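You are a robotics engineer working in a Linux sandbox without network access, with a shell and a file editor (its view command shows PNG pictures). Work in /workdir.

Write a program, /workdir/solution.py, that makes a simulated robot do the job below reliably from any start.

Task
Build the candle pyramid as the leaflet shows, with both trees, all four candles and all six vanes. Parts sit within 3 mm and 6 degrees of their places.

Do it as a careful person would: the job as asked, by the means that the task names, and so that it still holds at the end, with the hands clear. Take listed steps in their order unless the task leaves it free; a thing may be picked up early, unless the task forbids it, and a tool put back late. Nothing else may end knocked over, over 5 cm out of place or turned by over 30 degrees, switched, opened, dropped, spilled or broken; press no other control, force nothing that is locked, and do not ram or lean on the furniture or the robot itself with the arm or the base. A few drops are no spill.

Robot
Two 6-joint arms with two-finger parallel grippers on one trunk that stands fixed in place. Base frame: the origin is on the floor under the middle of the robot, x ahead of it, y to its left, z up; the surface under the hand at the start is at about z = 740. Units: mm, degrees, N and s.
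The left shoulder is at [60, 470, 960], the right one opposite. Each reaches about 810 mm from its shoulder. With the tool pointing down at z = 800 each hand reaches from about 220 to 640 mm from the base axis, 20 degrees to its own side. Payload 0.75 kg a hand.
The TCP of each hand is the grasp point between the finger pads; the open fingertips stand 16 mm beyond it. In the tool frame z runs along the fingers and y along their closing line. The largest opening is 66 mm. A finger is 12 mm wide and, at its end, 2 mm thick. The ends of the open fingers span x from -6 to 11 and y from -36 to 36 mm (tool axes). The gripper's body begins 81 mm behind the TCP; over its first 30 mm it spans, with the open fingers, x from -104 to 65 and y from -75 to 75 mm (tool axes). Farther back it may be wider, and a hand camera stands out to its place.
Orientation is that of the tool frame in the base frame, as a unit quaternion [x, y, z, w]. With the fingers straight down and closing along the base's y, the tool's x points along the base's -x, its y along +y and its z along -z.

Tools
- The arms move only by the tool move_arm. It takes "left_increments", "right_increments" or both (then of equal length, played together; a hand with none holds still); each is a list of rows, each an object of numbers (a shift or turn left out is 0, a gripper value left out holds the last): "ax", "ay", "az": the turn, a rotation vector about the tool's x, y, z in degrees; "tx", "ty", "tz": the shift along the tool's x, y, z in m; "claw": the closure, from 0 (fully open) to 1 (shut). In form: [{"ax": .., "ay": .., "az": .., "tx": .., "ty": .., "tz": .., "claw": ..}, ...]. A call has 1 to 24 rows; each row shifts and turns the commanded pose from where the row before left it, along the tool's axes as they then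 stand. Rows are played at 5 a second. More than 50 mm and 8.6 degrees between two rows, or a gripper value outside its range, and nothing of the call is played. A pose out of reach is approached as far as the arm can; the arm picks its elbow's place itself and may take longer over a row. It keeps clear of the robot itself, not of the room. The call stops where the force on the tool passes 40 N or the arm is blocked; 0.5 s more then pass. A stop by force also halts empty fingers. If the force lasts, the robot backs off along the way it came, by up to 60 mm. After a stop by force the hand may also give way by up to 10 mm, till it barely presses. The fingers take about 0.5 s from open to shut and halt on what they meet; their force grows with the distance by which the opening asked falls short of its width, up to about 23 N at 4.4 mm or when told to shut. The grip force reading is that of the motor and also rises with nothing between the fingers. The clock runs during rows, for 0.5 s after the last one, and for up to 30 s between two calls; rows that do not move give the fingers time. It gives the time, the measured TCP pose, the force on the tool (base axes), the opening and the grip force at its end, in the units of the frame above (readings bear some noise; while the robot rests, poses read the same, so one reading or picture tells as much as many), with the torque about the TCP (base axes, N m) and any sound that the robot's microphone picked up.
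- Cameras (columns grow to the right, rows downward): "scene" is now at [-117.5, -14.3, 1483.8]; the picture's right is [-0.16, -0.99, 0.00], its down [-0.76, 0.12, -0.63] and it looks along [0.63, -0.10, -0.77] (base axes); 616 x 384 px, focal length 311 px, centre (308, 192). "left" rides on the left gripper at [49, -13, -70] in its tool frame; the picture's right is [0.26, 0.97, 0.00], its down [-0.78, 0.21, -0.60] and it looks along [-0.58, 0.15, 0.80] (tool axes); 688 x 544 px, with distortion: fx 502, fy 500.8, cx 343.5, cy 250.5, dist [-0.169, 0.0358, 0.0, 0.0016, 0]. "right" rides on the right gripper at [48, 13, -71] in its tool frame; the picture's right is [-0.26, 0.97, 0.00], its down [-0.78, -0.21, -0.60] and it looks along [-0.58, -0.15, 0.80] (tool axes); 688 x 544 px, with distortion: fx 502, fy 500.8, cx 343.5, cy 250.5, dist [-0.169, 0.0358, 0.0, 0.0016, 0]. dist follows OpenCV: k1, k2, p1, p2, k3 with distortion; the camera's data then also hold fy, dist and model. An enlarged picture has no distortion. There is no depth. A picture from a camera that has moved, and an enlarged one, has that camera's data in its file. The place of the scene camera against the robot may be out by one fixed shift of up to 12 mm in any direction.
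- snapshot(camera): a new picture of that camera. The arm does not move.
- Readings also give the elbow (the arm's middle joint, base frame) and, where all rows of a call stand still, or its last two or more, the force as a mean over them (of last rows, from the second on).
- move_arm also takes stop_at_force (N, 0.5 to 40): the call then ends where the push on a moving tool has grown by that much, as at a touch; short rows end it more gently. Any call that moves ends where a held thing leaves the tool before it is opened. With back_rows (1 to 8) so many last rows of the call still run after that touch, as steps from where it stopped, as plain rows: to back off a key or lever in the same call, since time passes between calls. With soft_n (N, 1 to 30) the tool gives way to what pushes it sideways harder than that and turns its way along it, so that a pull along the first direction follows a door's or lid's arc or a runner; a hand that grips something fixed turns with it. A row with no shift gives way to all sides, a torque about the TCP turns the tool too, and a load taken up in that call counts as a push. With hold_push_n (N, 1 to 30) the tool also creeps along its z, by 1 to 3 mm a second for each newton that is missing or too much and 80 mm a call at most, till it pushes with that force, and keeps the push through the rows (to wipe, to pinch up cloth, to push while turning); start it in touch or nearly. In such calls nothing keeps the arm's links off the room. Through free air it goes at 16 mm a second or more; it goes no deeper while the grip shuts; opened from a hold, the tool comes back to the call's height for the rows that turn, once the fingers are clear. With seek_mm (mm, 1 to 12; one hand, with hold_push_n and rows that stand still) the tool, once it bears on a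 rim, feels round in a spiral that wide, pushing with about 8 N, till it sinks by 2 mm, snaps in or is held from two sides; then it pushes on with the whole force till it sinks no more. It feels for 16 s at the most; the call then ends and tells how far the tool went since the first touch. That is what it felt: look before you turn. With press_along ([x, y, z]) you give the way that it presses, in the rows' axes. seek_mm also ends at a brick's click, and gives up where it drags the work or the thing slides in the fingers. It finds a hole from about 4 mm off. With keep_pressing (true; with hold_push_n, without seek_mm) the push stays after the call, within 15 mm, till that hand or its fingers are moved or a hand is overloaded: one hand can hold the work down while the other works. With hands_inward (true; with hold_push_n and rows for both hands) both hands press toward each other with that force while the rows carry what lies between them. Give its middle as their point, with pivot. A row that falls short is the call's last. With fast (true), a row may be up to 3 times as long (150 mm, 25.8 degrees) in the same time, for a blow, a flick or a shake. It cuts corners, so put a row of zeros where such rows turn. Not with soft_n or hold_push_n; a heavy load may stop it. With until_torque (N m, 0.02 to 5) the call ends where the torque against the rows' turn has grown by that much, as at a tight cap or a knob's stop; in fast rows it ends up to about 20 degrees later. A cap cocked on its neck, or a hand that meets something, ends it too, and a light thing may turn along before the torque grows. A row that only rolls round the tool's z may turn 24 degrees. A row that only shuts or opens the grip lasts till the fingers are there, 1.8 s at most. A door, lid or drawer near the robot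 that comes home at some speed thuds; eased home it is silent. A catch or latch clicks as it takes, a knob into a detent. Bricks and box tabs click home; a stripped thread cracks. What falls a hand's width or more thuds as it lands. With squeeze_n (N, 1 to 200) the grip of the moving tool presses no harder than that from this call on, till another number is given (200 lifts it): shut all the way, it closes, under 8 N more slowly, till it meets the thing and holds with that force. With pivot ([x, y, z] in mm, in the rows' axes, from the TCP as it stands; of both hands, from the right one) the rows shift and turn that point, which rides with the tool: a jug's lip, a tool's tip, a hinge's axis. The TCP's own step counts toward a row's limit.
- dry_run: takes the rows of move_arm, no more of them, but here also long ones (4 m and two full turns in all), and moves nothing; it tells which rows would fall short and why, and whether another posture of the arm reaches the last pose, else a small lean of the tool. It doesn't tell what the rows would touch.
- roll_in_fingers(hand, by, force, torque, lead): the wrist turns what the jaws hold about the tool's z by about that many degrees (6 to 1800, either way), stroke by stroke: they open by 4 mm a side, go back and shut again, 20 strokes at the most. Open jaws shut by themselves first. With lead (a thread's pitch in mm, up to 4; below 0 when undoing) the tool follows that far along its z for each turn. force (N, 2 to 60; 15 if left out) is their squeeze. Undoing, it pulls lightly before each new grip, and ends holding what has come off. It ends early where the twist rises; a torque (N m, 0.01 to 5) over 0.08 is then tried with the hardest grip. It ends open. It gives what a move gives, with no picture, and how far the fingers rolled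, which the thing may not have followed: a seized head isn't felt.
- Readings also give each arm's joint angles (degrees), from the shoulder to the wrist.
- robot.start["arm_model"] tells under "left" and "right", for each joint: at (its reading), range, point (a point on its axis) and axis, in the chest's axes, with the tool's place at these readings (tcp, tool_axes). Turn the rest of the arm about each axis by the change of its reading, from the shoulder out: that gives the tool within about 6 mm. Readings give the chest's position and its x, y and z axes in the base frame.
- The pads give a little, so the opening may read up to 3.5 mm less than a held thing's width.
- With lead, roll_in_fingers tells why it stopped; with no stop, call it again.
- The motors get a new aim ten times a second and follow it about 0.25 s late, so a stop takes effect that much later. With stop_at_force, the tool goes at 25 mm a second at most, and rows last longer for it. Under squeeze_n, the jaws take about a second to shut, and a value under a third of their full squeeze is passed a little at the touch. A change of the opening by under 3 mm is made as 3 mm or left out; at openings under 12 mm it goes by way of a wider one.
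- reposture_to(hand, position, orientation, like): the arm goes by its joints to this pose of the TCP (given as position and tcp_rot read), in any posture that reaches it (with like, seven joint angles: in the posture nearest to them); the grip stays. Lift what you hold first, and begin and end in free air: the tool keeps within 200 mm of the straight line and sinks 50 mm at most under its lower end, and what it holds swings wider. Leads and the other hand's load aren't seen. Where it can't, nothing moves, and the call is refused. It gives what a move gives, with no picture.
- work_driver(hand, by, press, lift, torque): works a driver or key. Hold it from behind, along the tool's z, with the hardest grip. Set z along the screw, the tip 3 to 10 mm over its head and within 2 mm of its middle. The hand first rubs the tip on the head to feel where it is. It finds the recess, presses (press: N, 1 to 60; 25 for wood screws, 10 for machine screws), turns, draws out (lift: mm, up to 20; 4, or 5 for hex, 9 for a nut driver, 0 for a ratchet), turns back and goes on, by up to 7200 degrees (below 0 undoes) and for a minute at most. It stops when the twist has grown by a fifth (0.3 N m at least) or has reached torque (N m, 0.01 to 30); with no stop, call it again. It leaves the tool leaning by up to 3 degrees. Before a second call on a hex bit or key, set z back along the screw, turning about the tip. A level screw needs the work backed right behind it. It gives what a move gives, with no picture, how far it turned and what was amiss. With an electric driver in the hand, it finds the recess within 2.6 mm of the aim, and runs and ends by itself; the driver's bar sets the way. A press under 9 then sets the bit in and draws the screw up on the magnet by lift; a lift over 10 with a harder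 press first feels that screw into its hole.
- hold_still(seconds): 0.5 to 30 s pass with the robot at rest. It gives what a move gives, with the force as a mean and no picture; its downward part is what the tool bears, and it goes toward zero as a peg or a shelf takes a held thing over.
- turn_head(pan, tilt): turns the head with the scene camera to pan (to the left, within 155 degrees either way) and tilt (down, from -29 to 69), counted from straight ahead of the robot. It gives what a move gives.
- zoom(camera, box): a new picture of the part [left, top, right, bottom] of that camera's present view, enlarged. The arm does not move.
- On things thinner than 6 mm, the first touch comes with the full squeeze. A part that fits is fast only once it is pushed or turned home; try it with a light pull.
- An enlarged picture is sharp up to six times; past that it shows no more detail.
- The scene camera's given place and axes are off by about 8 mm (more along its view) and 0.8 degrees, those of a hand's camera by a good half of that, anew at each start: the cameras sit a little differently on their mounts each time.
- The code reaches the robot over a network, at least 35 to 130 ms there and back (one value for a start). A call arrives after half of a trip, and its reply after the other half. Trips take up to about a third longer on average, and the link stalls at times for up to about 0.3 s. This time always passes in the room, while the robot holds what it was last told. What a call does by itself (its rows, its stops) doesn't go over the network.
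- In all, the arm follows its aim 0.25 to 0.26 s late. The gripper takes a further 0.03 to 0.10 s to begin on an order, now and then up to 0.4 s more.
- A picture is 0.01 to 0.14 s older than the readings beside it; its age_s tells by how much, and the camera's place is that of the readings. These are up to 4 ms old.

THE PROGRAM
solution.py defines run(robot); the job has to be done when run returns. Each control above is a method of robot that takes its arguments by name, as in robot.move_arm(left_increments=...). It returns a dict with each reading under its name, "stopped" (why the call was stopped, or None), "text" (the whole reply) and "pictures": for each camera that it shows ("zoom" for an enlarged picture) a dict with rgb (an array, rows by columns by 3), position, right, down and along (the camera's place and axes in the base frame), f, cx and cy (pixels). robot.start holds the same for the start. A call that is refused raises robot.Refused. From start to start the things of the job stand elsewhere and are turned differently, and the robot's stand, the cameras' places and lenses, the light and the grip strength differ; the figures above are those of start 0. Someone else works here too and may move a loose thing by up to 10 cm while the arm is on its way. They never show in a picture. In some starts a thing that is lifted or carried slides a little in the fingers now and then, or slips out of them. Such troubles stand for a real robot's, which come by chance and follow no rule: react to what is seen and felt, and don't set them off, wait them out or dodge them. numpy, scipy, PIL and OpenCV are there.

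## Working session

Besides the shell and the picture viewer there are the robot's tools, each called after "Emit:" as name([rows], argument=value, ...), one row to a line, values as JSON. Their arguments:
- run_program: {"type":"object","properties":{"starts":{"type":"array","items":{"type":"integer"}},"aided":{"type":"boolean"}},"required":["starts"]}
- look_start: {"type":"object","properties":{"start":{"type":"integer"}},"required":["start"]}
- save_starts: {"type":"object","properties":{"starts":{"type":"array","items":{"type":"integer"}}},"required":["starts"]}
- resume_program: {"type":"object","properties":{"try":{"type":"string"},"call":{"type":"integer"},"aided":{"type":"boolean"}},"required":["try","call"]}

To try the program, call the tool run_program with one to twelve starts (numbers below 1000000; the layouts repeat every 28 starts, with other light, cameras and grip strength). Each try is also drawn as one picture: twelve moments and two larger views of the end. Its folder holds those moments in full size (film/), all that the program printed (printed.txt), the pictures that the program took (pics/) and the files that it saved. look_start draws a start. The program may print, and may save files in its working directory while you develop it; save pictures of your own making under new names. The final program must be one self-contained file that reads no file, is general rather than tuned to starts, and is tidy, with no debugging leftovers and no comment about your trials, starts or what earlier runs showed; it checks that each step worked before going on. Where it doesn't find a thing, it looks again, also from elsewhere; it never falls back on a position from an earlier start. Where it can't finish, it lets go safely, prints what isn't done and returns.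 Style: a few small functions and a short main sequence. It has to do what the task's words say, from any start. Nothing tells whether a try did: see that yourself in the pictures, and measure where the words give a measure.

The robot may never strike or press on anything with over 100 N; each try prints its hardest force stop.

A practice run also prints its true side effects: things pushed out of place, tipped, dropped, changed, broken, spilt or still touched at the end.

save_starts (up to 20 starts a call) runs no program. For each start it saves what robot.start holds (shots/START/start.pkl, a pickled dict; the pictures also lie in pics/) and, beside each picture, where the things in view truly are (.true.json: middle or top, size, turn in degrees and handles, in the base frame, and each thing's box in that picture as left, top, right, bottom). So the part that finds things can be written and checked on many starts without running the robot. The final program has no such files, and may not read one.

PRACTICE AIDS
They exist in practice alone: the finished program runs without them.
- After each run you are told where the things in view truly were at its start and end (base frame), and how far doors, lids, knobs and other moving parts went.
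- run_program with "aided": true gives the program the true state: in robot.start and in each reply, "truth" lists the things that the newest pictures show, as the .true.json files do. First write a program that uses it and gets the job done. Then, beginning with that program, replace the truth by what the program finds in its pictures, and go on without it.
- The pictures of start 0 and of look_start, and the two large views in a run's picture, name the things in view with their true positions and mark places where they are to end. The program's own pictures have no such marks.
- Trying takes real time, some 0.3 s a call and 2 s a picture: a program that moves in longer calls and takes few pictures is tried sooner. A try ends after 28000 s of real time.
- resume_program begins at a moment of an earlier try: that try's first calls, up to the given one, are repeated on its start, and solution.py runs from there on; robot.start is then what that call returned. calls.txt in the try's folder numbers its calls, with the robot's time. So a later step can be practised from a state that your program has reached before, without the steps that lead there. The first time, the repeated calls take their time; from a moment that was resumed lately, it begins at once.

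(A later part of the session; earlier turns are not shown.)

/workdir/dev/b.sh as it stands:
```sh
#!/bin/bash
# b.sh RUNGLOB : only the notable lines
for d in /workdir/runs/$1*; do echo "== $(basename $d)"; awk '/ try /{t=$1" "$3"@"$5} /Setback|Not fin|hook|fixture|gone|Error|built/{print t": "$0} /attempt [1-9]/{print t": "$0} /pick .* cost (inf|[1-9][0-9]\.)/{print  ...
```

```bash
cd /workdir; dev/b.sh 042 14; tail -5 runs/042_start141/out.txt | cut -c1-200; grep -c "loose\|jams" runs/042*/out.txt; grep doubtful runs/042*/out.txt
```

```text
== 042_start140
candle 1@466: fixture rack [73, 178, 178, 179] moved [-3.1 -0.7 0.4 -0.1 -0. 0.3]
vane 1@1065: pick vane cost 10.0 left at [0. -13. -10.] lean 30 width 14.0 open 30 skew 0
vane 1@1065: The pyramid is built.
== 042_start141
post 1@255: in hand share 0.57 moved [0.4 0.1 0.4 -0.3 -0.1 0.1] opening 17.4
vane 2@1120: pick vane cost 10.1 left at [8. -12. 7.] lean 34 width 13.2 open 29 skew 0
vane 2@1120: The pyramid is built.
== 042_start142
candle 1@418: attempt 1 short 3.1
candle 1@418: attempt 2 short 1.9
vane 2@1151: The pyramid is built.
== 042_start143
vane 1@859: in hand share 0.51 moved [1.1 0.4 0.5 0.5 -1.1 -1.3] opening 10.9
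vane 1@1005: pick vane cost inf left at [6. 0. 10.] lean 75 width 11.8 open 0 skew 0
vane 1@1005: hook left at [629. 74. 764.] lean 40 pull [-46. 31. 0.]
vane 2@1023: pick vane cost inf left at [6. 0. 10.] lean 75 width 11.8 open 0 skew 0
vane 2@1023: hook left at [619. 97. 762.] lean 28 pull [-46. 31. 0.]
vane 3@1041: after release share 0.08 off seat [1.2 -0. -3. 1. -0.3 3.1]
vane 3@1041: Setback: the vane does not seem to sit in its place
vane 4@1092: The pyramid is built.
== 042_start144
vane 1@985: inspect vane share 0.44 hits 86 off [0.7 0.3 -0.9 0.1 0.3 2.2]
vane 1@985: The pyramid is built.
== 042_start145
candle 1@383: in hand share 0.56 moved [0.2 0.1 0.4 0.6 0.9 -0.2] opening 12.6
candle 1@428: attempt 1 short 1.7
vane 1@953: standoff share 0.47 moved [-0. -0. 0.1 1. -0.9 0.5]
vane 1@953: Setback: the vane is no longer where it was
vane 1@1156: inspect vane share 0.52 hits 145 off [-0.1 0.3 -0.4 0.7 -1.8 1.1]
vane 1@1156: The pyramid is built.
== 042_start146
beam 1@536: standoff share 0.00 moved [-0. 0. 0. 0.1 0. -0. ]
beam 1@536: Setback: the beam is no longer where it was
beam 2@543: gone beam -2872 0.32 at [368. -629. 751.]
vane 1@941: standoff share 0.56 moved [-0.1 0. 0. 0.1 0. 0. ]
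vane 1@941: Setback: the vane is no longer where it was
vane 2@946: fixture tray [46, 96, 96, 96] moved [-4. 0.2 1.3 0. -0.1 0.3]
vane 1@1083: The pyramid is built.
== 042_start152
vane 1@826: in hand share 0.54 moved [-1. -0. -0.7 0.5 1.3 -0.2] opening 17.6
vane 1@871: in hand share 0.51 moved [1.4 0.6 0.9 -0.1 -8.3 3.5] opening 13.7
vane 1@871: Setback: the left arm was stopped: stopped in row 9 (left hand): the held thing left the tool; the commanded pose is n
vane 2@899: fixture tray [1, 5, 32, 4] moved [90.9 -96.2 0.7 -0. 0. -19.3]
vane 2@899: gone vane -1303 0.01 at [633. 338. 753.]
vane 1@984: fixture base [526, 527, 526, 531] moved [-0. -0.8 0.2 0.1 -0.1 0.1]
vane 1@984: fixture tray [4, 30, 30, 7] moved [6.3 -1.4 0.7 0. -0. 0.8]
vane 1@1118: fixture tray [4, 30, 31, 30] moved [-4.1 4.8 0.7 -0. -0. 0.8]
vane 1@1118: Setback: no vane is in sight
vane 2@1239: fixture tray [17, 31, 31, 31] moved [-1.6 -4.3 0.7 0. -0. 1.1]
vane 2@1239: fixture tray [21, 31, 31, 5] moved [3.3 -0.7 0.7 -0. -0. 0.3]
vane 3@1359: Setback: the right arm was stopped: stopped in row 11 (left hand): the held thing left the tool; the commanded pose i
vane 4@1378: fixture tray [1, 31, 32, 31] moved [-288.6 51.5 0.6 0.1 -0.1 21.2]
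vane 5@1423: The pyramid is built.
== 042_start155
candle 1@349: in hand share 0.55 moved [-0.4 -0.1 0.1 0. 1.5 0. ] opening 12.5
beam 1@558: standoff share 0.00 moved [-0. 0. -0. 0.3 0. -0. ]
beam 1@558: Setback: the beam is no longer where it was
beam 2@565: gone beam -2986 0.01 at [609. -275. 753.]
vane 1@894: fixture tray [44, 102, 103, 103] moved [-3.9 1.9 1.2 0.2 0.1 -0.4]
vane 1@1064: The pyramid is built.
== 042_start158
tree 1@134: attempt 1 short -0.5
tree 1@134: attempt 2 short -0.8
tree 1@134: attempt 3 short 0.2
beam 1@568: pick beam cost inf left at [2. 0. 7.] lean 63 width 25.6 open 0 skew 0
beam 1@568: hook right at [769. -496. 770.] lean 40 pull [-21. -13. 0.]
beam 2@588: pick beam cost inf left at [2. 0. 7.] lean 64 width 25.6 open 0 skew 0
beam 2@588: hook right at [765. -451. 770.] lean 40 pull [-55. -2. 0.]
vane 1@798: Setback: the fingers did not close on the vane as expected
vane 2@1182: pick vane cost 13.0 left at [22. 0. 16.] lean 13 width 11.8 open 28 skew 0
vane 2@1182: Setback: the vane cannot be set in as it is held
vane 3@1234: Setback: the vane cannot be set in as it is held
vane 4@1289: Setback: the vane cannot be set in as it is held
vane 5@1346: after release share 0.69 off seat [-0.2 -0.1 0.4 0.6 -3.5 0.3]
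vane 5@1346: inspect vane share 0.59 hits 142 off [-1.1 0.4 -0.8 -0.7 1.3 -0.6]
== 042_start159
candle 1@379: in hand share 0.53 moved [0.1 0. 0.2 -0.3 2.2 0.2] opening 12.7
vane 1@1079: pick vane cost inf left at [6. 0. 10.] lean 133 width 11.8 open 0 skew 0
vane 1@1079: hook left at [611. 122. 755.] lean 28 pull [-46. 29. 0.]
vane 2@1098: pick vane cost inf left at [6. 0. 10.] lean 116 width 11.8 open 0 skew 0
vane 2@1098: hook left at [587. 183. 762.] lean 28 pull [-55. 1. 0.]
vane 2@1299: The pyramid is built.
== 042_start163
turntable 1@87: fixture base [113, 243, 243, 235] moved [1.1 -1.6 0. -0. 0.1 -2.8]
candle 1@509: attempt 1 short 0.7
beam 1@600: pick beam cost inf left at [2. 0. 7.] lean 120 width 25.6 open 0 skew 0
beam 1@600: hook right at [742. -549. 761.] lean 40 pull [-49. -25. 0.]
beam 2@620: pick beam cost 12.2 right at [-87. 0. -3.] lean 38 width 25.6 open 59 skew 36
beam 2@620: Setback: the fingers did not close on the beam as expected
beam 3@641: fixture rack [16, 157, 156, 156] moved [-20.4 11.6 0.8 -0.1 0.1 -5. ]
beam 3@641: gone hub -397 0.05 at [445. -544. 772.]
beam 3@641: gone beam -3156 0.03 at [739. -540. 747.]
beam 3@641: pick beam cost 13.8 right at [-87. 0. 15.] lean 38 width 25.6 open 51 skew 36
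shaft 1@751: attempt 1 short 0.4
vane 1@1111: standoff share 0.57 moved [0.1 -0. -0.1 -1. 1.2 -1.1]
vane 1@1111: Setback: the vane is no longer where it was
vane 1@1195: pick vane cost 14.8 left at [8. -12. 7.] lean 35 width 13.2 open 29 skew 0
   inspect vane share 0.85 hits 207 off [ 0.2 -0.1  0.1  2.2 -1.8 -1.1]
   inspect vane share 0.84 hits 231 off [ 0.3  0.2 -0.1  2.7  0.7  2.2]
   inspect vane share 0.73 hits 182 off [ 0.1  0.4  0.2  1.1  2.2 -1. ]
The pyramid is built.
   surprise 9.8 travel 116
runs/042_start140/out.txt:4
runs/042_start141/out.txt:0
runs/042_start142/out.txt:2
runs/042_start143/out.txt:4
runs/042_start144/out.txt:0
runs/042_start145/out.txt:5
runs/042_start146/out.txt:3
runs/042_start152/out.txt:13
runs/042_start155/out.txt:5
runs/042_start158/out.txt:0
runs/042_start159/out.txt:2
runs/042_start163/out.txt:0
```

```bash
cd /workdir; awk '/vane try/{p=1} p' runs/042_start152/out.txt | grep -v "inspect\|surprise" | sed -e 's/  */ /g' -e 's/\[ /[/g' | cut -c1-150 | head -170
```

```text
vane try 1 call 711 cpu 269
 identify vane share 0.96 merit 1367/1151 at [508. 437.6 749.5] tilt 77
 identify vane share 0.99 merit 1036/950 at [396.3 162.1 767.2] tilt 2
 identify vane share 0.95 merit 1314/1106 at [397.1 355.4 751.5] tilt 48
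 identify vane share 0.98 merit 914/894 at [555.1 250.4 767.3] tilt 3
 identify vane share 0.99 merit 927/883 at [556.9 165.5 767.2] tilt 3
 identify vane share 0.96 merit 653/598 at [633.1 337.7 752.6] tilt 61
 pick vane cost 2.7 left at [16. -0. 22.] lean 32 width 11.8 open 28 skew 0
 standoff share 1.00 moved [-0. 0. 0. 0.1 -0. -0. ]
 feed settle miss [0.6 -1.1 -0.7 -0. -0.2 0.2]
 feed aim 5.1 miss [-3. 0.4 -4.5 -0.1 0. 0. ] F [2.3 -1.6 3.2]
 feed aim 2.6 miss [-1.5 0.6 -1.6 0.2 -0. -0.2] F [7.8 -5.1 -5.1]
 feed aim 0.1 miss [-0.8 1.1 -1.1 0.1 0.2 0.1] F [6.2 -4.6 0.7]
 feed aim -0.0 miss [-0.3 1. -0.7 0.2 -0.1 -0.2] F [5.5 -5. 0.8]
 grasp miss [-0.2 0.7 -0.6 0.1 -0. -0.1] opening 11.2 width 11.8
 loose 0 lag [-0.4 0.1 0.7 0.1 0. 0.1] F [11.2 -7.6 -6.7]
 loose 0 lag [-0.4 0.5 0.8 0. -0.3 0.1] F [1. -0.4 -6.8]
 in hand share 0.75 moved [-0.6 0.1 -0.3 1.2 -0.1 -0.4] opening 11.2
 place cost 1.0 left open 29
 in hand share 0.82 moved [0.4 -0.3 -0.2 -0.3 0.6 -0.7] opening 11.2
 aim all 0.82 share 0.88 carrier 0.80 in hand [1. -0.4 -0.9 -0.6 0.5 0.3] seat [0.4 -0. -0.4 0.2 -0.3 -1.2] drift [0.2 -0.8 -0.7 0. -0. 0. ]
 feed settle miss [0.3 1.2 2.6 0.2 -0.1 0. ]
 feed settle miss [-0.1 0.3 -1.5 0. -0.1 0.1]
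 feed settle miss [1.1 -1.4 1.5 -0.4 -0.2 -0. ]
 feed settle miss [0.5 1. -0.4 0.3 -0.1 0.1]
 feed aim 20.4 miss [-0.7 0. -18.9 -0.1 0.1 0.1] F [-5.4 5.7 0.7]
 feed aim 17.9 miss [-0.4 -0. -17.7 -0.1 0.1 0.1] F [11.3 -12.6 -0.9]
 feed aim 15.4 miss [0.4 -0.8 -14.4 -0.3 -0.1 0. ] F [16. -19.5 0.2]
 feed aim 11.4 miss [0.1 -0.2 -10. 0. 0. 0. ] F [2.1 -2.7 4.8]
 feed aim 7.4 miss [-0. 0.2 -7.6 -0. 0. 0. ] F [1. -1.4 4.2]
 feed aim 3.4 miss [0. 0. -2.2 -0.1 -0. 0. ] F [1.3 -1.3 4.2]
 feed aim -0.6 miss [0.4 -0.2 0.7 -0.1 -0.2 -0. ] F [-2.2 2.2 4. ]
 feed aim -4.6 miss [-0.8 1.4 1.2 0.4 0.2 -0.1] F [7. -9.9 7.9]
 feed aim -5.0 miss [-1. 1.1 0.7 0.4 0.4 -0.1] F [12.6 -14.7 0.8]
 attempt 0 short -0.7
 in hand share 0.92 moved [0. 0. 0. -0.3 0.1 -0.2] opening 11.0
 aim all 0.84 share 0.92 carrier 0.83 in hand [-0.1 -0. 0. -0.3 0.1 -0. ] seat [1.4 -0. -0.1 -0.4 -0.1 -0.8] drift [0. -0.7 -0.7 0. -0. -0. ]
 before release off seat [-0.3 -1. -0.7 0.2 -0.4 1. ] misfit 0.48
 after release share 0.97 off seat [-0. 0. 0.9 -0.8 -0.7 0.1]
STATE vane1 call 780
vane try 1 call 780 cpu 324
 pick vane cost 3.1 left at [25. 7. 14.] lean 45 width 17.67766952966369 open 34 skew 0
 standoff share 0.96 moved [-0. -0.2 -0.2 -1.9 -0.4 -0. ]
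 feed settle miss [-1. 1.2 0.4 -0.1 0. 0.1]
 feed settle miss [-1.2 0.3 -0. 0.2 -0.1 0.1]
 feed aim 5.6 miss [2.7 -3.6 -4.3 0.2 -0.2 0.1] F [-8.8 3.3 5.7]
 feed aim 3.1 miss [2.8 -2.1 -2.4 0.3 -0.4 0. ] F [-9. 4.5 4.8]
 feed aim 0.6 miss [2.4 -0.9 -0.5 0.2 -0.4 0. ] F [-8.4 3.8 5. ]
 feed aim -0.0 miss [1.7 -0.6 -0.4 0.2 -0.3 0. ] F [-8.7 4.1 5.7]
 grasp miss [0.5 0.6 -1.3 0.1 0. 0.1] opening 17.3 width 17.67766952966369
 loose 0 lag [1.3 -0.9 1.4 0. -0.2 -0.1] F [11.4 -4.7 -8.9]
 loose 0 lag [0.6 -0.2 -0. 0.2 -0.3 -0.1] F [3.4 -1.2 -8.3]
 in hand share 0.83 moved [-0.5 -0.3 0.3 -0.3 -0.6 0.4] opening 17.1
 place cost 0.4 left open 35
 in hand share 0.87 moved [0.3 -0. 0. -0.1 0.1 -0. ] opening 17.1
 aim all 0.82 share 0.89 carrier 0.76 in hand [0.4 -0. -0.7 -0.2 0. -0. ] seat [-0.2 0.5 -0.5 0.3 0.1 1.4] drift [0.1 -0.4 -0.6 -0. 0. -0. ]
 feed settle miss [-1.6 0.1 0.8 0.1 -0.1 0. ]
 feed settle miss [-0.1 0.1 -0.1 -0.2 -0.1 -0.2]
 feed aim 20.1 miss [1. -0.1 -21.5 0.3 0. 0. ] F [-1.4 0.1 3.6]
 feed aim 17.6 miss [0.4 -0.1 -17.5 0.1 0. 0. ] F [1.9 -0.6 3.6]
 feed aim 15.1 miss [0.1 -0.3 -16.5 0.1 0.2 0.1] F [1.6 -2.1 3.8]
 feed aim 12.0 miss [0.3 -0.2 -14.1 0.2 0.2 0. ] F [1.7 -1.6 4.5]
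 feed aim 9.6 miss [1.2 -1.5 -9.5 -0.1 0.1 0.1] F [3.1 -2.9 3.8]
 feed aim 5.6 miss [1.7 0.2 -8.8 0.4 -0.1 0.3] F [-14.1 11.3 1.3]
 feed aim 4.3 miss [-0.7 0. -7.7 0.5 0.2 0. ] F [-6.9 6.2 2.3]
 feed aim 3.2 miss [1. -1.8 -1.8 0. -0.4 -0.1] F [-5.4 3.4 -0.1]
 feed aim -0.8 miss [0. 0. -3.2 0.1 0.1 0.2] F [-14.3 12.5 0.1]
 feed aim -1.8 miss [1. -0.2 0.7 0.6 -0.4 -0.1] F [7.4 -5.1 4.2]
 feed aim -5.0 miss [-0.4 -0.2 0.8 0.4 0.1 0.1] F [-13.9 12.1 0.3]
 attempt 0 short -0.8
 in hand share 0.84 moved [-0.4 0. -0.1 0.2 0.3 -0.3] opening 17.1
 aim all 0.84 share 0.84 carrier 0.76 in hand [-0.1 0. -0. 0.1 0.2 -0.3] seat [1.1 0.5 -0.5 0.1 1.3 1.8] drift [0.2 -0.5 -0.5 0. 0. -0. ]
 before release off seat [-0.6 -0.3 0. -0.6 -1.1 -1.9] misfit 0.25
 after release share 0.89 off seat [-0.1 0.1 1.1 0.1 2.6 0.1]
STATE vane2 call 826
vane try 1 call 826 cpu 352
 pick vane cost 4.3 left at [26. -7. 13.] lean 12 width 17.67766952966369 open 34 skew 0
 standoff share 0.86 moved [-0. 0. 0. -0.1 -0.3 0.1]
 feed settle miss [0.4 -0.2 -0.4 0.2 0.1 0.3]
 feed aim 6.5 miss [-0.9 -0.2 -6.8 0.3 0.1 0.2] F [-1.2 0.2 2.2]
 feed aim 4.0 miss [-0.2 -1.7 -4.2 -0.3 -0.2 0. ] F [-0.9 0.3 4.2]
 feed aim 1.5 miss [-0.1 -0.6 -1.7 0. -0.2 -0.1] F [-0.7 0.9 4.3]
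 feed aim -0.0 miss [0.1 -0.3 0.1 0. -0.2 -0.2] F [0.3 0.9 5.3]
 grasp miss [0.3 0.1 0.2 0. -0.2 0. ] opening 17.6 width 17.67766952966369
 in hand share 0.83 moved [0.8 0.6 1.3 2. -1.5 -2.3] opening 17.6
 place cost 1.3 left open 35
 in hand share 0.54 moved [-1. -0. -0.7 0.5 1.3 -0.2] opening 17.6
 aim all 0.80 share 0.58 carrier 0.80 in hand [-0. -0.1 -0.9 0.6 1.1 -0.1] seat [0.6 -0.2 -0.4 0.1 -0.1 1.4] drift [-0.2 -0.3 -0.7 0. 0. 0. ]
 feed settle miss [0.2 0.9 -1.1 -0.3 -0.1 0.3]
 feed settle miss [0.6 -0.9 3.9 -0.2 -0.2 -0.1]
 feed settle miss [-0.7 -0.1 -2.9 0.1 0.2 -0.1]
 feed settle miss [0.9 -1.2 3.2 -0.1 -0.3 -0.2]
 feed aim 16.9 miss [0.4 -0.5 -15.4 0.3 -0. -0.4] F [-2.8 7.7 1.6]
 feed aim 14.4 miss [0.6 0.7 -15.3 0.3 0.1 -0. ] F [11.5 -22.4 -2.5]
 feed aim 11.9 miss [1.5 -0.6 -8. 0.2 -0.2 -0.2] F [3.4 -7.6 2.9]
 feed aim 7.9 miss [0.9 0.2 -9.6 0.4 -0.1 -0.2] F [-6.1 8.7 1.6]
 feed aim 4.6 miss [0.1 -0.2 -3.8 0.2 0.2 -0.2] F [-6.8 14.4 0.5]
 feed aim 0.6 miss [-0.3 2.2 -3.8 0.7 0.1 -0.2] F [-4.3 7.7 2.4]
 feed aim -1.3 miss [0.6 -0.4 0.3 0.2 0.1 -0.1] F [12.6 -24.9 -3. ]
 feed aim -4.8 miss [0.7 0.3 1.9 0.3 0.3 0.1] F [-8.6 14.9 3.4]
 feed aim -5.0 miss [0.5 1.5 1.7 0.3 0.2 0.1] F [-6. 11.5 0.8]
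 attempt 0 short -1.7
 in hand share 0.82 moved [-0.7 -0.1 0.2 -0.4 2.9 0.8] opening 17.5
 aim all 0.63 share 0.82 carrier 0.67 in hand [-0.7 -0.1 0.4 -0.4 2.8 0.9] seat [-1.5 -1.3 -0.6 1.1 -1.7 -0.1] drift [-0.2 -0.4 -0.5 0. 0. 0. ]
 before release off seat [0.7 -0. 0.1 0.8 0.2 1.6] misfit 0.27
 spin hub share 0.56 by 1
 spin hub share 0.56 by 1
 after release share 0.88 off seat [0.6 -0.4 1.6 1.9 -0.2 0.8]
STATE vane3 call 871
vane try 1 call 871 cpu 382
 spin option -35 for left: effort 0.0 by right, cost 8.9 against 5.3
 pick vane cost 5.3 left at [25. 3. 15.] lean 27 width 15.885576516978134 open 32 skew 0
 standoff share 0.99 moved [-0.1 -0.2 -0. -1.8 -0.3 -0.1]
 feed settle miss [1.2 -0.8 2.6 0.2 -0.2 -0. ]
 feed settle miss [-0.5 -1.3 -1.1 -0. 0. -0.2]
 feed aim 5.2 miss [-1.3 -2.2 -5.4 -0. -0. 0. ] F [2.8 0.3 4. ]
 feed aim 2.7 miss [-0.1 -1.1 -1.7 -0.1 -0.3 0.1] F [-0.9 1.2 4.8]
 feed aim 0.2 miss [-0.6 0.5 -0.9 0. 0. -0. ] F [19. -5. -5.5]
 feed aim -0.0 miss [-0.7 0.6 -1.1 0.1 0.1 0.2] F [7.7 -3.1 -4.9]
 grasp miss [-0.5 -0.8 -1.4 -0.1 -0. 0.1] opening 14.2 width 15.885576516978134
 loose 0 lag [1.2 -1.3 5.1 -0.4 -0.5 0.1] F [16.8 -4.9 -11.3]
 loose 1 lag [0.7 -1.5 3. 0. -1.3 0.7] F [-19.4 4.3 -0.7]
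 loose 0 lag [2.7 -1.3 6.7 -0.4 -0.9 0.1] F [22.7 -6.2 -11.8]
 loose 1 lag [2.1 -0.8 4. 0.3 -1.2 0.7] F [-18.6 5.3 -1.8]
 loose 2 lag [2.2 -2.6 6.8 -0.7 0.4 -1.7] F [23.2 -6.1 -10. ]
 loose 3 lag [1.1 -0.8 3.8 -1.4 -2. 1.7] F [-19.2 4.9 -1.5]
 loose 4 lag [1.1 -5. 5.4 1.4 -0.4 -2.1] F [21.9 -4.2 -10.1]
 loose 5 lag [1.7 0.5 3.9 -2.5 0.4 1.7] F [-19.1 5.4 -1.7]
 loose 6 lag [0. -2.1 2.9 0. -2.5 -1.7] F [-6.4 2.2 -1.4]
 in hand share 0.51 moved [1.4 0.6 0.9 -0.1 -8.3 3.5] opening 13.7
 place cost 0.5 left open 31
Setback: the left arm was stopped: stopped in row 9 (left hand): the held thing left the tool; the commanded pose is now the measured one
vane try 2 call 899 cpu 389
 fixture tray [1, 5, 32, 4] moved [90.9 -96.2 0.7 -0. 0. -19.3]
 spin hub share 0.49 by 0
 spin hub share 0.49 by 0
 rotor holds 3
 stock vane area -1303 share 0.01 at [633. 338. 753.]
 gone vane -1303 0.01 at [633. 338. 753.]
 found vane area 2411 at [636. 316. 755.] tilt 153
 found vane area 1340 at [659. 125. 775.] tilt 129
 identify vane share 0.88 merit 1181/1006 at [639.7 318.3 752.9] tilt 153
 identify vane share 0.21 merit 175/128 at [638.9 -58.1 768. ] tilt 33
 spin option -35 for left: effort 0.0 by right, cost 6.8 against 5.8
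 pick vane cost 5.8 left at [0. 13. -16.] lean 34 width 14.0 open 30 skew 0
 standoff share 0.93 moved [0. -0.1 0. 1.9 1. 0.4]
 feed settle miss [-0.2 -0.3 -0.2 0. -0. -0. ]
 feed aim 5.6 miss [3. -2.9 -1.7 -0.1 -0. 0.1] F [7.6 -0.2 1.3]
 feed aim 3.1 miss [1.8 0. -3.8 -0. 0.1 0. ] F [-20.4 0.9 3.8]
 feed aim 0.6 miss [0.9 -0.2 -1. -0.1 -0. 0.1] F [-20.7 1.1 3.3]
 feed aim -0.0 miss [0.8 -0.2 -0.7 -0. -0. 0.1] F [-17.9 1.9 3.9]
 grasp miss [-1.1 0.1 -0.7 0. 0.2 -0.1] opening 13.0 width 14.0
 in hand share 0.90 moved [-0.9 0.3 -0.5 -0.2 3.6 -0.1] opening 13.0
 pass cost 4.3 direct inf (array([16., -0., 22.]), array([360., -160., 940.]))
 in hand share 0.77 moved [0.3 -0.7 -1.2 1.8 -0.1 -0. ] opening 12.8
 meeting share 0.80 drift [0.7 -0.3 -0.3 -0. 0. -0. ]
 feed settle miss [0.9 0.2 -0.7 0.1 0.1 -0.3]
 feed aim 5.9 miss [-1.8 5.9 -0.3 -0.2 -0.1 0.1] F [1.7 -0.1 -3.7]
 feed aim 3.4 miss [-0.8 3.4 -0.3 -0.2 0. 0. ] F [7.5 -1.1 -7.4]
 feed aim 0.9 miss [-0.3 1.2 -0.6 -0.2 0. 0. ] F [2.8 0.1 -6.2]
 feed aim -0.0 miss [0.2 0.3 -0.6 -0.2 0. -0.1] F [-1.6 -1. 0.9]
 grasp miss [-0.4 0.5 -0. -0. 0.2 -0. ] opening 11.2 width 11.8
 in hand share 0.80 moved [-0.4 0.3 -1.5 -0.2 -1. -0.3] opening 11.2
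 place cost 0.1 right open 29
 in hand share 0.74 moved [0.2 0. -0.1 0.8 0.3 0.7] opening 11.2
 aim all 0.76 share 0.76 carrier 0.74 in hand [-0. -0.1 -0.3 0.7 0.4 0.4] seat [0.9 -0.3 -0.1 -0.1 -0.2 0.6] drift [0. 0.2 -0.8 -0. -0. -0. ]
 feed settle miss [0.1 0.8 1.7 0.1 -0.4 -0.1]
 feed settle miss [0.9 -0.7 0.1 -0. -0.2 -0.2]
 feed settle miss [-0.6 0.1 0.5 0. 0.3 0.1]
 feed aim 19.5 miss [0.9 1.1 -15.9 0.3 -0.3 0.1] F [-4.6 -5.6 0.1]
```

View /workdir/runs/042_start152/film.png

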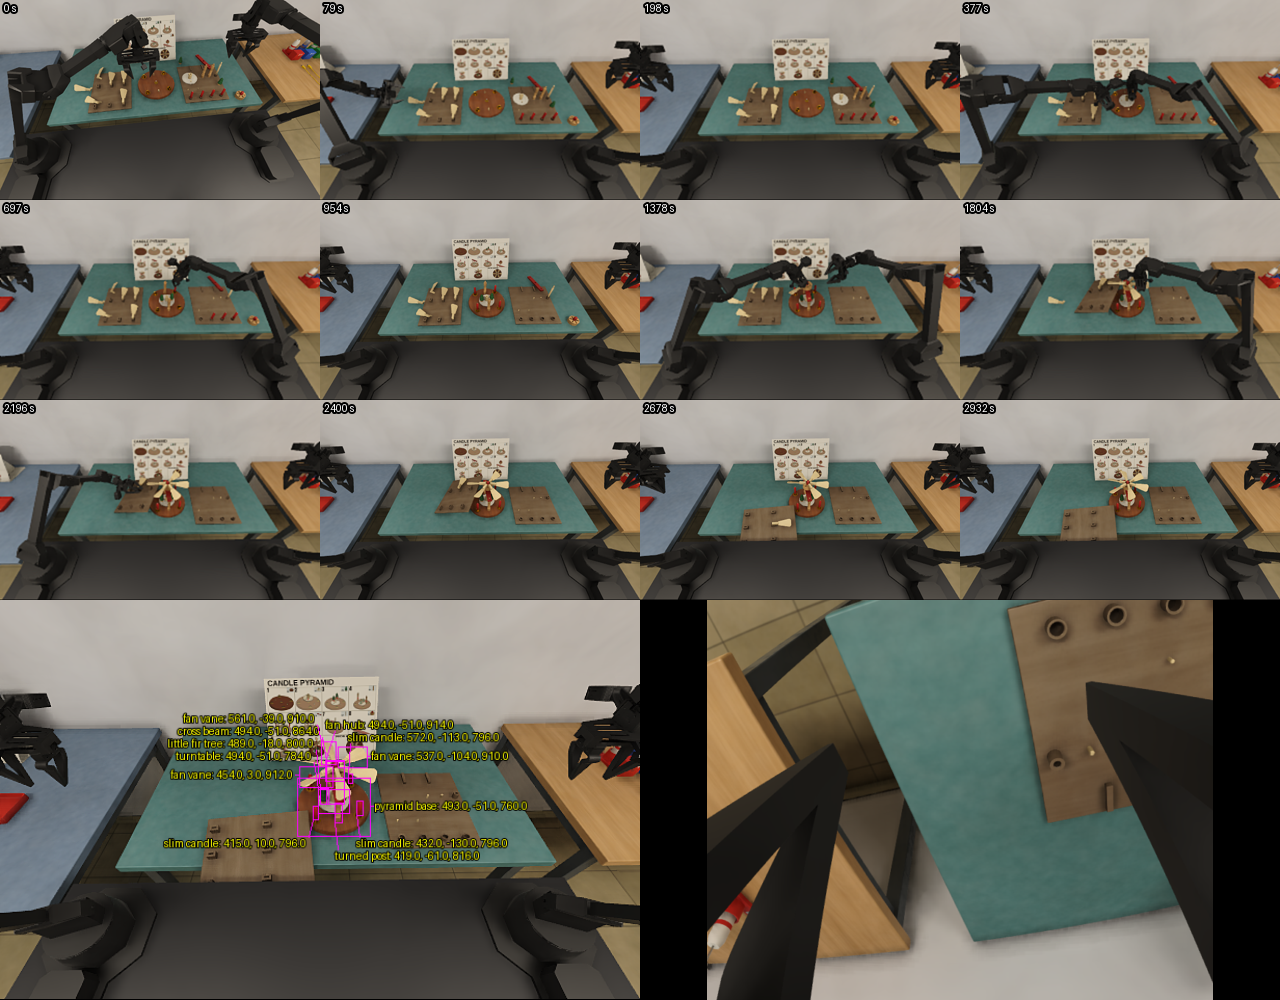

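```bash
cd /workdir; cat src/l_hands.py; grep -n "def came_along" -A14 /tmp/src_037/*.py
```

```text
# ---------------------------------------------------------------- picking, passing and placing

def grasp(arm, part, grip, width):
    """Goes in from the standoff and shuts the fingers on a part; gives the part's pose in the hand."""
    goal, opening = part.pose @ grip, arm.opening
    arm.settle(goal @ shift(z=-22), (0, 0, 12), (1.6, 1.6, 3))
    arm.line(goal @ shift(z=-8), stride=5.0, free=False)
    blocked = arm.feed(goal, goal[:3, 2]) > 3
    if not blocked:
        arm.open_to(0)
    print(f"   grasp miss {arm.miss(goal).round(1)} opening {arm.opening} width {width}")  #D
    if blocked or not max(width - 8, 0.3) < arm.opening < width + 3:
        show(world_of[0], "badgrasp", [world_of[0].hand_picture(arm), zoom_on(world_of[0], part)], part)  #D
        let_go(arm, opening)
        raise Trouble(f"the fingers did not close on the {part.name} as expected")
    return inverse(grip @ shift(*(inverse(goal) @ arm.pose)[:3, 3] * [1, 0, 1]))


def take(arm, part, local):
    arm.load, arm.held_opening = part, arm.opening
    part.failed_grips.pop()
    part.parent, part.local, part.seat, part.sure, part.views = arm.stance, local, None, False, []


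def let_go(arm, opening):
    arm.load = None
    arm.open_to(opening)
    arm.line(arm.pose @ shift(z=-STANDOFF), stride=6.0, free=False)


def work_loose(arm, goal):
    """Lifts the held part to a pose, and rocks it if it binds in a holder and drags that up; gives whether it came free."""
    foot = shift(*arm.load.local[:3, 3])
    for k in range(12):
        rock = turn("z", 137.5 * k) @ turn("x", np.sqrt(k)) @ turn("z", -137.5 * k + min(k, 2) * (-1) ** k)
        arm.line(nudged(goal @ foot, offset(rock, np.eye(4))) @ inverse(foot), stride=3.0, free=False)
        print(f"   loose {k} lag {arm.miss(goal, foot[:3, 3]).round(1)} F {arm.force}")  #D
        if arm.miss(goal, foot[:3, 3])[2] < 3.2:
            return True
    return False


def lift(world, arm, opening):
    """Lifts a part that was just gripped; puts it back if it jams in a holder."""
    part, start, clear = arm.load, arm.pose, shift(z=world.headroom(arm.load)) @ arm.pose
    held = gaps(world.all("rack", "tray"), part.pose, np.insert(part.corners, 3, 0, 1)) < -4
    if held and not all(work_loose(arm, shift(z=height) @ start) for height in (13, 26)):
        arm.line(start, stride=3.0, free=False)
        part.failed_grips.append(inverse(part.local))
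        part.ride_on(None)
        let_go(arm, opening)
        raise Trouble(f"the {part.name} jams in its holder")
    arm.line(clear, stride=4.0, free=False)
    check_grip(world, arm, close_views(world, arm, part.centre)[0])


def pick(world, part, arm, way_in, grip, width, opening):
    """Looks at a part once more from just before it, takes it and lifts it."""
    part.failed_grips.append(way_in)
    world.park(arm.other)
    pictures = part.views or [zoom_on(world, part)]
    world.travel(arm, arm.true.joints_for(part.pose @ way_in @ shift(z=-STANDOFF)))
    arm.open_to(WIDEST)
    picture, part.sure = world.hand_picture(arm), False
    before = part.pose  #D
    unknowns = [Loose(part, spread(4, 4)), Drift(arm.stance, spread(0.8, 0.12))]
    outlines = fit(pictures + [picture], [part], world.things, unknowns, (16, 8, 4, 2))
    share = agreement([outline for outline in outlines if outline.picture is picture])[0]
    show(world, "standoff_" + part.name, [picture], part)  #D
    print(f"   standoff share {share:.2f} moved {offset(part.pose, before).round(1)}")  #D
    if share < (0.27 if len(part.failed_grips) > 1 else 0.6):
        raise Trouble(f"the {part.name} is no longer where it was")
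    arm.open_to(opening)
    part.pose = part.pose @ way_in @ inverse(grip)
    take(arm, part, grasp(arm, part, grip, width))
    lift(world, arm, opening)


def slide(world, part, arm, hand, pull):
    """Hooks the shut fingers behind a part that no grip suits, and draws it to a better place."""
    part.slides += 1
    print(f"  hook {arm.side} at {hand[:3, 3].round()} lean {angle_between(hand[:3, 2], -UP):.0f} pull {pull.round()}")  #D
    world.park(arm.other)
    arm.open_to(0)
    world.travel(arm, arm.true.joints_for(shift(z=LIFT) @ hand))
    arm.settle(shift(z=9) @ hand, FINGERTIP)
    arm.feed(hand, -UP, FINGERTIP)
    show(world, "hook", [world.hand_picture(arm), zoom_on(world, part)], part)  #D
    arm.line(shift(*pull) @ hand, stride=3.0, free=False)
    show(world, "hooked", [world.hand_picture(arm), zoom_on(world, part)], part)  #D
    arm.line(shift(z=LIFT) @ arm.pose, stride=5.0, free=False)
    part.pose, part.sure = shift(*pull / 3) @ part.pose, False


def tow_base(world):
    """Slides the base a little toward the robot, if a hand can take hold of it."""
    base, (cost, arm, grip, opening) = world.one("base"), tow_plan(world)
    print(f"  tow {arm.side} cost {cost:.1f} at {grip[:3, 3].round()} lean {angle_between(grip[:3, 2], -UP):.0f}")  #D
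    if cost < np.inf:
        world.park(arm.other)
        world.travel(arm, arm.true.joints_for(base.pose @ grip @ shift(z=-STANDOFF)))
        arm.open_to(opening)
        grasp(arm, base, grip, 21.0)
        held = inverse(arm.pose) @ base.pose
        arm.line(shift(-TOW) @ arm.pose, stride=3.0, free=False)
        base.pose = shift(*(arm.pose @ held - base.pose)[:2, 3]) @ base.pose
        let_go(arm, opening)
        take_stock(world)


def spin_rotor(world, arm, hands):
    """Dips the shut fingertips behind a blade and leads them round the hub."""
    world.park(arm.other)
    arm.open_to(0)
    world.travel(arm, arm.true.joints_for(shift(z=LIFT + 15) @ hands[0]))
    arm.line(hands[0], stride=5.0, free=False)
    show(world, "sweep", [world.hand_picture(arm), world.scene_picture(world.one("hub").centre, 320)])  #D
    arm.follow(arm.joints_at(hands[1:]), free=False)
    show(world, "swept", [world.hand_picture(arm), world.scene_picture(world.one("hub").centre, 320)])  #D
    arm.line(shift(z=LIFT + 15) @ hands[-1], stride=5.0, free=False)
    take_stock(world)


def set_aside(world, arm):
    """Lays the held part on the table, feeling for it, so that it can be taken anew."""
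    part, (cost, hand, opening) = arm.load, aside_plan(world, arm)
    if cost == np.inf:
        raise Trouble(f"there is no room to lay the {part.name} down")
    world.park(arm.other)
    world.travel(arm, arm.true.joints_for(shift(z=LIFT) @ hand))
    arm.feed(hand, -UP, beyond=3.0)
    part.ride_on(None)
    part.setbacks = 0
    let_go(arm, opening)


def hand_over(world, giver, joints, grip, width):
    """Passes the held part to the other hand."""
    part, taker = giver.load, giver.other
    part.failed_grips.append(grip)
    world.park(taker)
    world.travel(giver, joints)
    taker.open_to(WIDEST)
    world.travel(taker, taker.true.joints_for(part.pose @ grip @ shift(z=-STANDOFF - 20)))
    pictures = [world.hand_picture(giver), zoom_on(world, part), world.hand_picture(taker)]
    check_grip(world, giver, pictures)
    unknowns = [Loose(part, in_fingers(giver, 1)), Drift(taker.stance, spread(1.5, 0.2)), Loose(pictures[1].camera, spread(0.01, 0.08))]
    outlines = fit(pictures, [part], world.things, unknowns, (12, 6, 3, 2))
    show(world, "meeting_" + part.name, pictures, part)  #D
    print(f"   meeting share {agreement(outlines)[0]:.2f} drift {taker.stance.drift.round(1)}")  #D
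    taker.open_to(min(width + 14, WIDEST))
    take(taker, part, grasp(taker, part, grip, width))
    let_go(giver, min(giver.opening + 14, WIDEST))
    check_grip(world, taker, close_views(world, taker, part.centre)[0])


def lower(arm, seat, attempt, height):
    """Lowers the held part from a height over its seat, a little to one side on later attempts; gives how far short it stays."""
    way, foot = -seat.pose[:3, 2], arm.load.local[:3, 3]
    aside = turn("z", 137.5 * attempt) @ shift(0.45 * np.sqrt(max(attempt - 1, 0))) @ turn("z", -137.5 * attempt)
    goal = seat.pose @ aside @ inverse(arm.load.local)
    arm.settle(shift(*-way * height) @ goal, foot, (0.8, 0.8, 1.5), free=height > STEPS[arm.load.name][2])
    return arm.feed(goal, way, foot, 5.0, 8)


def insert(world, arm, seat):
    """Sets the held part into its seat under the eye of the other hand, aiming anew till it is seen to be in."""
    part, depth = arm.load, STEPS[arm.load.name][2]
    for attempt in range(7):
        if has_entered(part, seat):
            height = rise(part, seat) + 3
        else:
            height, goal = depth + 3, seat.pose @ inverse(part.local)
            if attempt:
                arm.line(shift(z=depth + HOVER - 6 - rise(part, seat)) @ arm.pose, stride=5.0, free=False)
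            if attempt % 3 == 0:
                watch(world, arm, part.position - HOVER / 2 * UP, [goal, goal @ shift(z=-STANDOFF)])
            aim(world, arm, seat)
        short = lower(arm, seat, attempt, height)
        print(f"   attempt {attempt} short {short:.1f}")  #D
        aim(world, arm, seat)
        print(f"   before release off seat {offset(part.pose, seat.pose).round(1)} misfit {misfit(part, seat):.2f}")  #D
        if (short < 3 and misfit(part, seat) < 1.2) or (in_slot(part, seat) and (attempt > 1 or rise(part, seat) < 6)):
            return
    raise Trouble(f"the {part.name} does not go into its place")


def press_home(world, part, seat):
    """Presses a vane down into its slot with shut fingertips; gives the arm that did it."""
    cost, arm, hand = press_plan(world, part)
    if cost == np.inf:
        raise Trouble(f"no hand can press the {part.name} home")
    print(f"  press {arm.side} cost {cost:.1f} lean {angle_between(hand[:3, 2], -UP):.0f} rise {rise(part, seat):.1f}")  #D
    world.park(arm.other)
    arm.open_to(0)
    world.travel(arm, arm.true.joints_for(shift(z=LIFT) @ hand))
    arm.settle(shift(z=7) @ hand, FINGERTIP)
    arm.feed(shift(z=-rise(part, seat)) @ hand, -UP, FINGERTIP, 6.0, 6)
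    show(world, "press", [world.hand_picture(arm), zoom_on(world, part)], part)  #D
    arm.line(shift(z=LIFT + 15) @ hand, stride=5.0, free=False)
    return turn_to(world, part.centre, 220, left_out=part) or arm


def confirm(world, arm, part, seat):
    """Checks by a hand's camera that a part sits in its seat, and presses it home if it sticks."""
    part.parent, part.local = seat.parent, seat.local
    share = measure_seated(world, arm, part, seat)
    for _ in range(3):
        if share > 0.5 and sticks(part, seat):
            share = measure_seated(world, press_home(world, part, seat), part, seat)
    if share < 0.5 or not sits(part, seat):
        part.ride_on(None)
        part.seat, part.sure = None, False
        raise Trouble(f"the {part.name} does not seem to sit in its place")


def place(world, arm, seat, spin, opening):
    part = arm.load
    part.local = part.local @ inverse(spin)
    world.park(arm.other)
    world.travel(arm, arm.true.joints_for(seat.pose @ shift(z=STEPS[part.name][2] + HOVER) @ inverse(part.local)))
    try:
        insert(world, arm, seat)
    except Trouble:
        if not in_slot(part, seat):
            raise
    part.ride_on(None)
    let_go(arm, opening)
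    arm.open_to(WIDEST)
    confirm(world, arm, part, seat)
/tmp/src_037/k_look.py:164:def came_along(world, board, pictures):
/tmp/src_037/k_look.py-165-    """Whether a board has risen with a part that was being drawn out of it."""
/tmp/src_037/k_look.py-166-    home, hits = board.pose, []
/tmp/src_037/k_look.py-167-    for height, tilt in ((0, 0.2), (LIFT / 2, 3), (LIFT, 3)):
/tmp/src_037/k_look.py-168-        board.pose = shift(z=height) @ home
/tmp/src_037/k_look.py-169-        unknown = Loose(board, spread([3, 3, 1 + tilt], [tilt, tilt, 2]))
/tmp/src_037/k_look.py-170-        hits.append(agreement(fit(pictures, [board], world.things, [unknown], (14, 8, 4, 2)))[1])
/tmp/src_037/k_look.py-171-    board.pose = home
/tmp/src_037/k_look.py-172-    print(f"   board {board.name} hits {[int(h) for h in hits]}")  #D
/tmp/src_037/k_look.py-173-    return max(hits) > 2 * hits[0] + 6
/tmp/src_037/k_look.py-174-
/tmp/src_037/k_look.py-175-
/tmp/src_037/k_look.py-176-def follow_spin(world, carrier, pictures):
/tmp/src_037/k_look.py-177-    """Finds how far the turntable or the hub has spun, with the parts that it carries."""
/tmp/src_037/k_look.py-178-    riders, home, tried = world.riders(carrier), carrier.pose, []
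```

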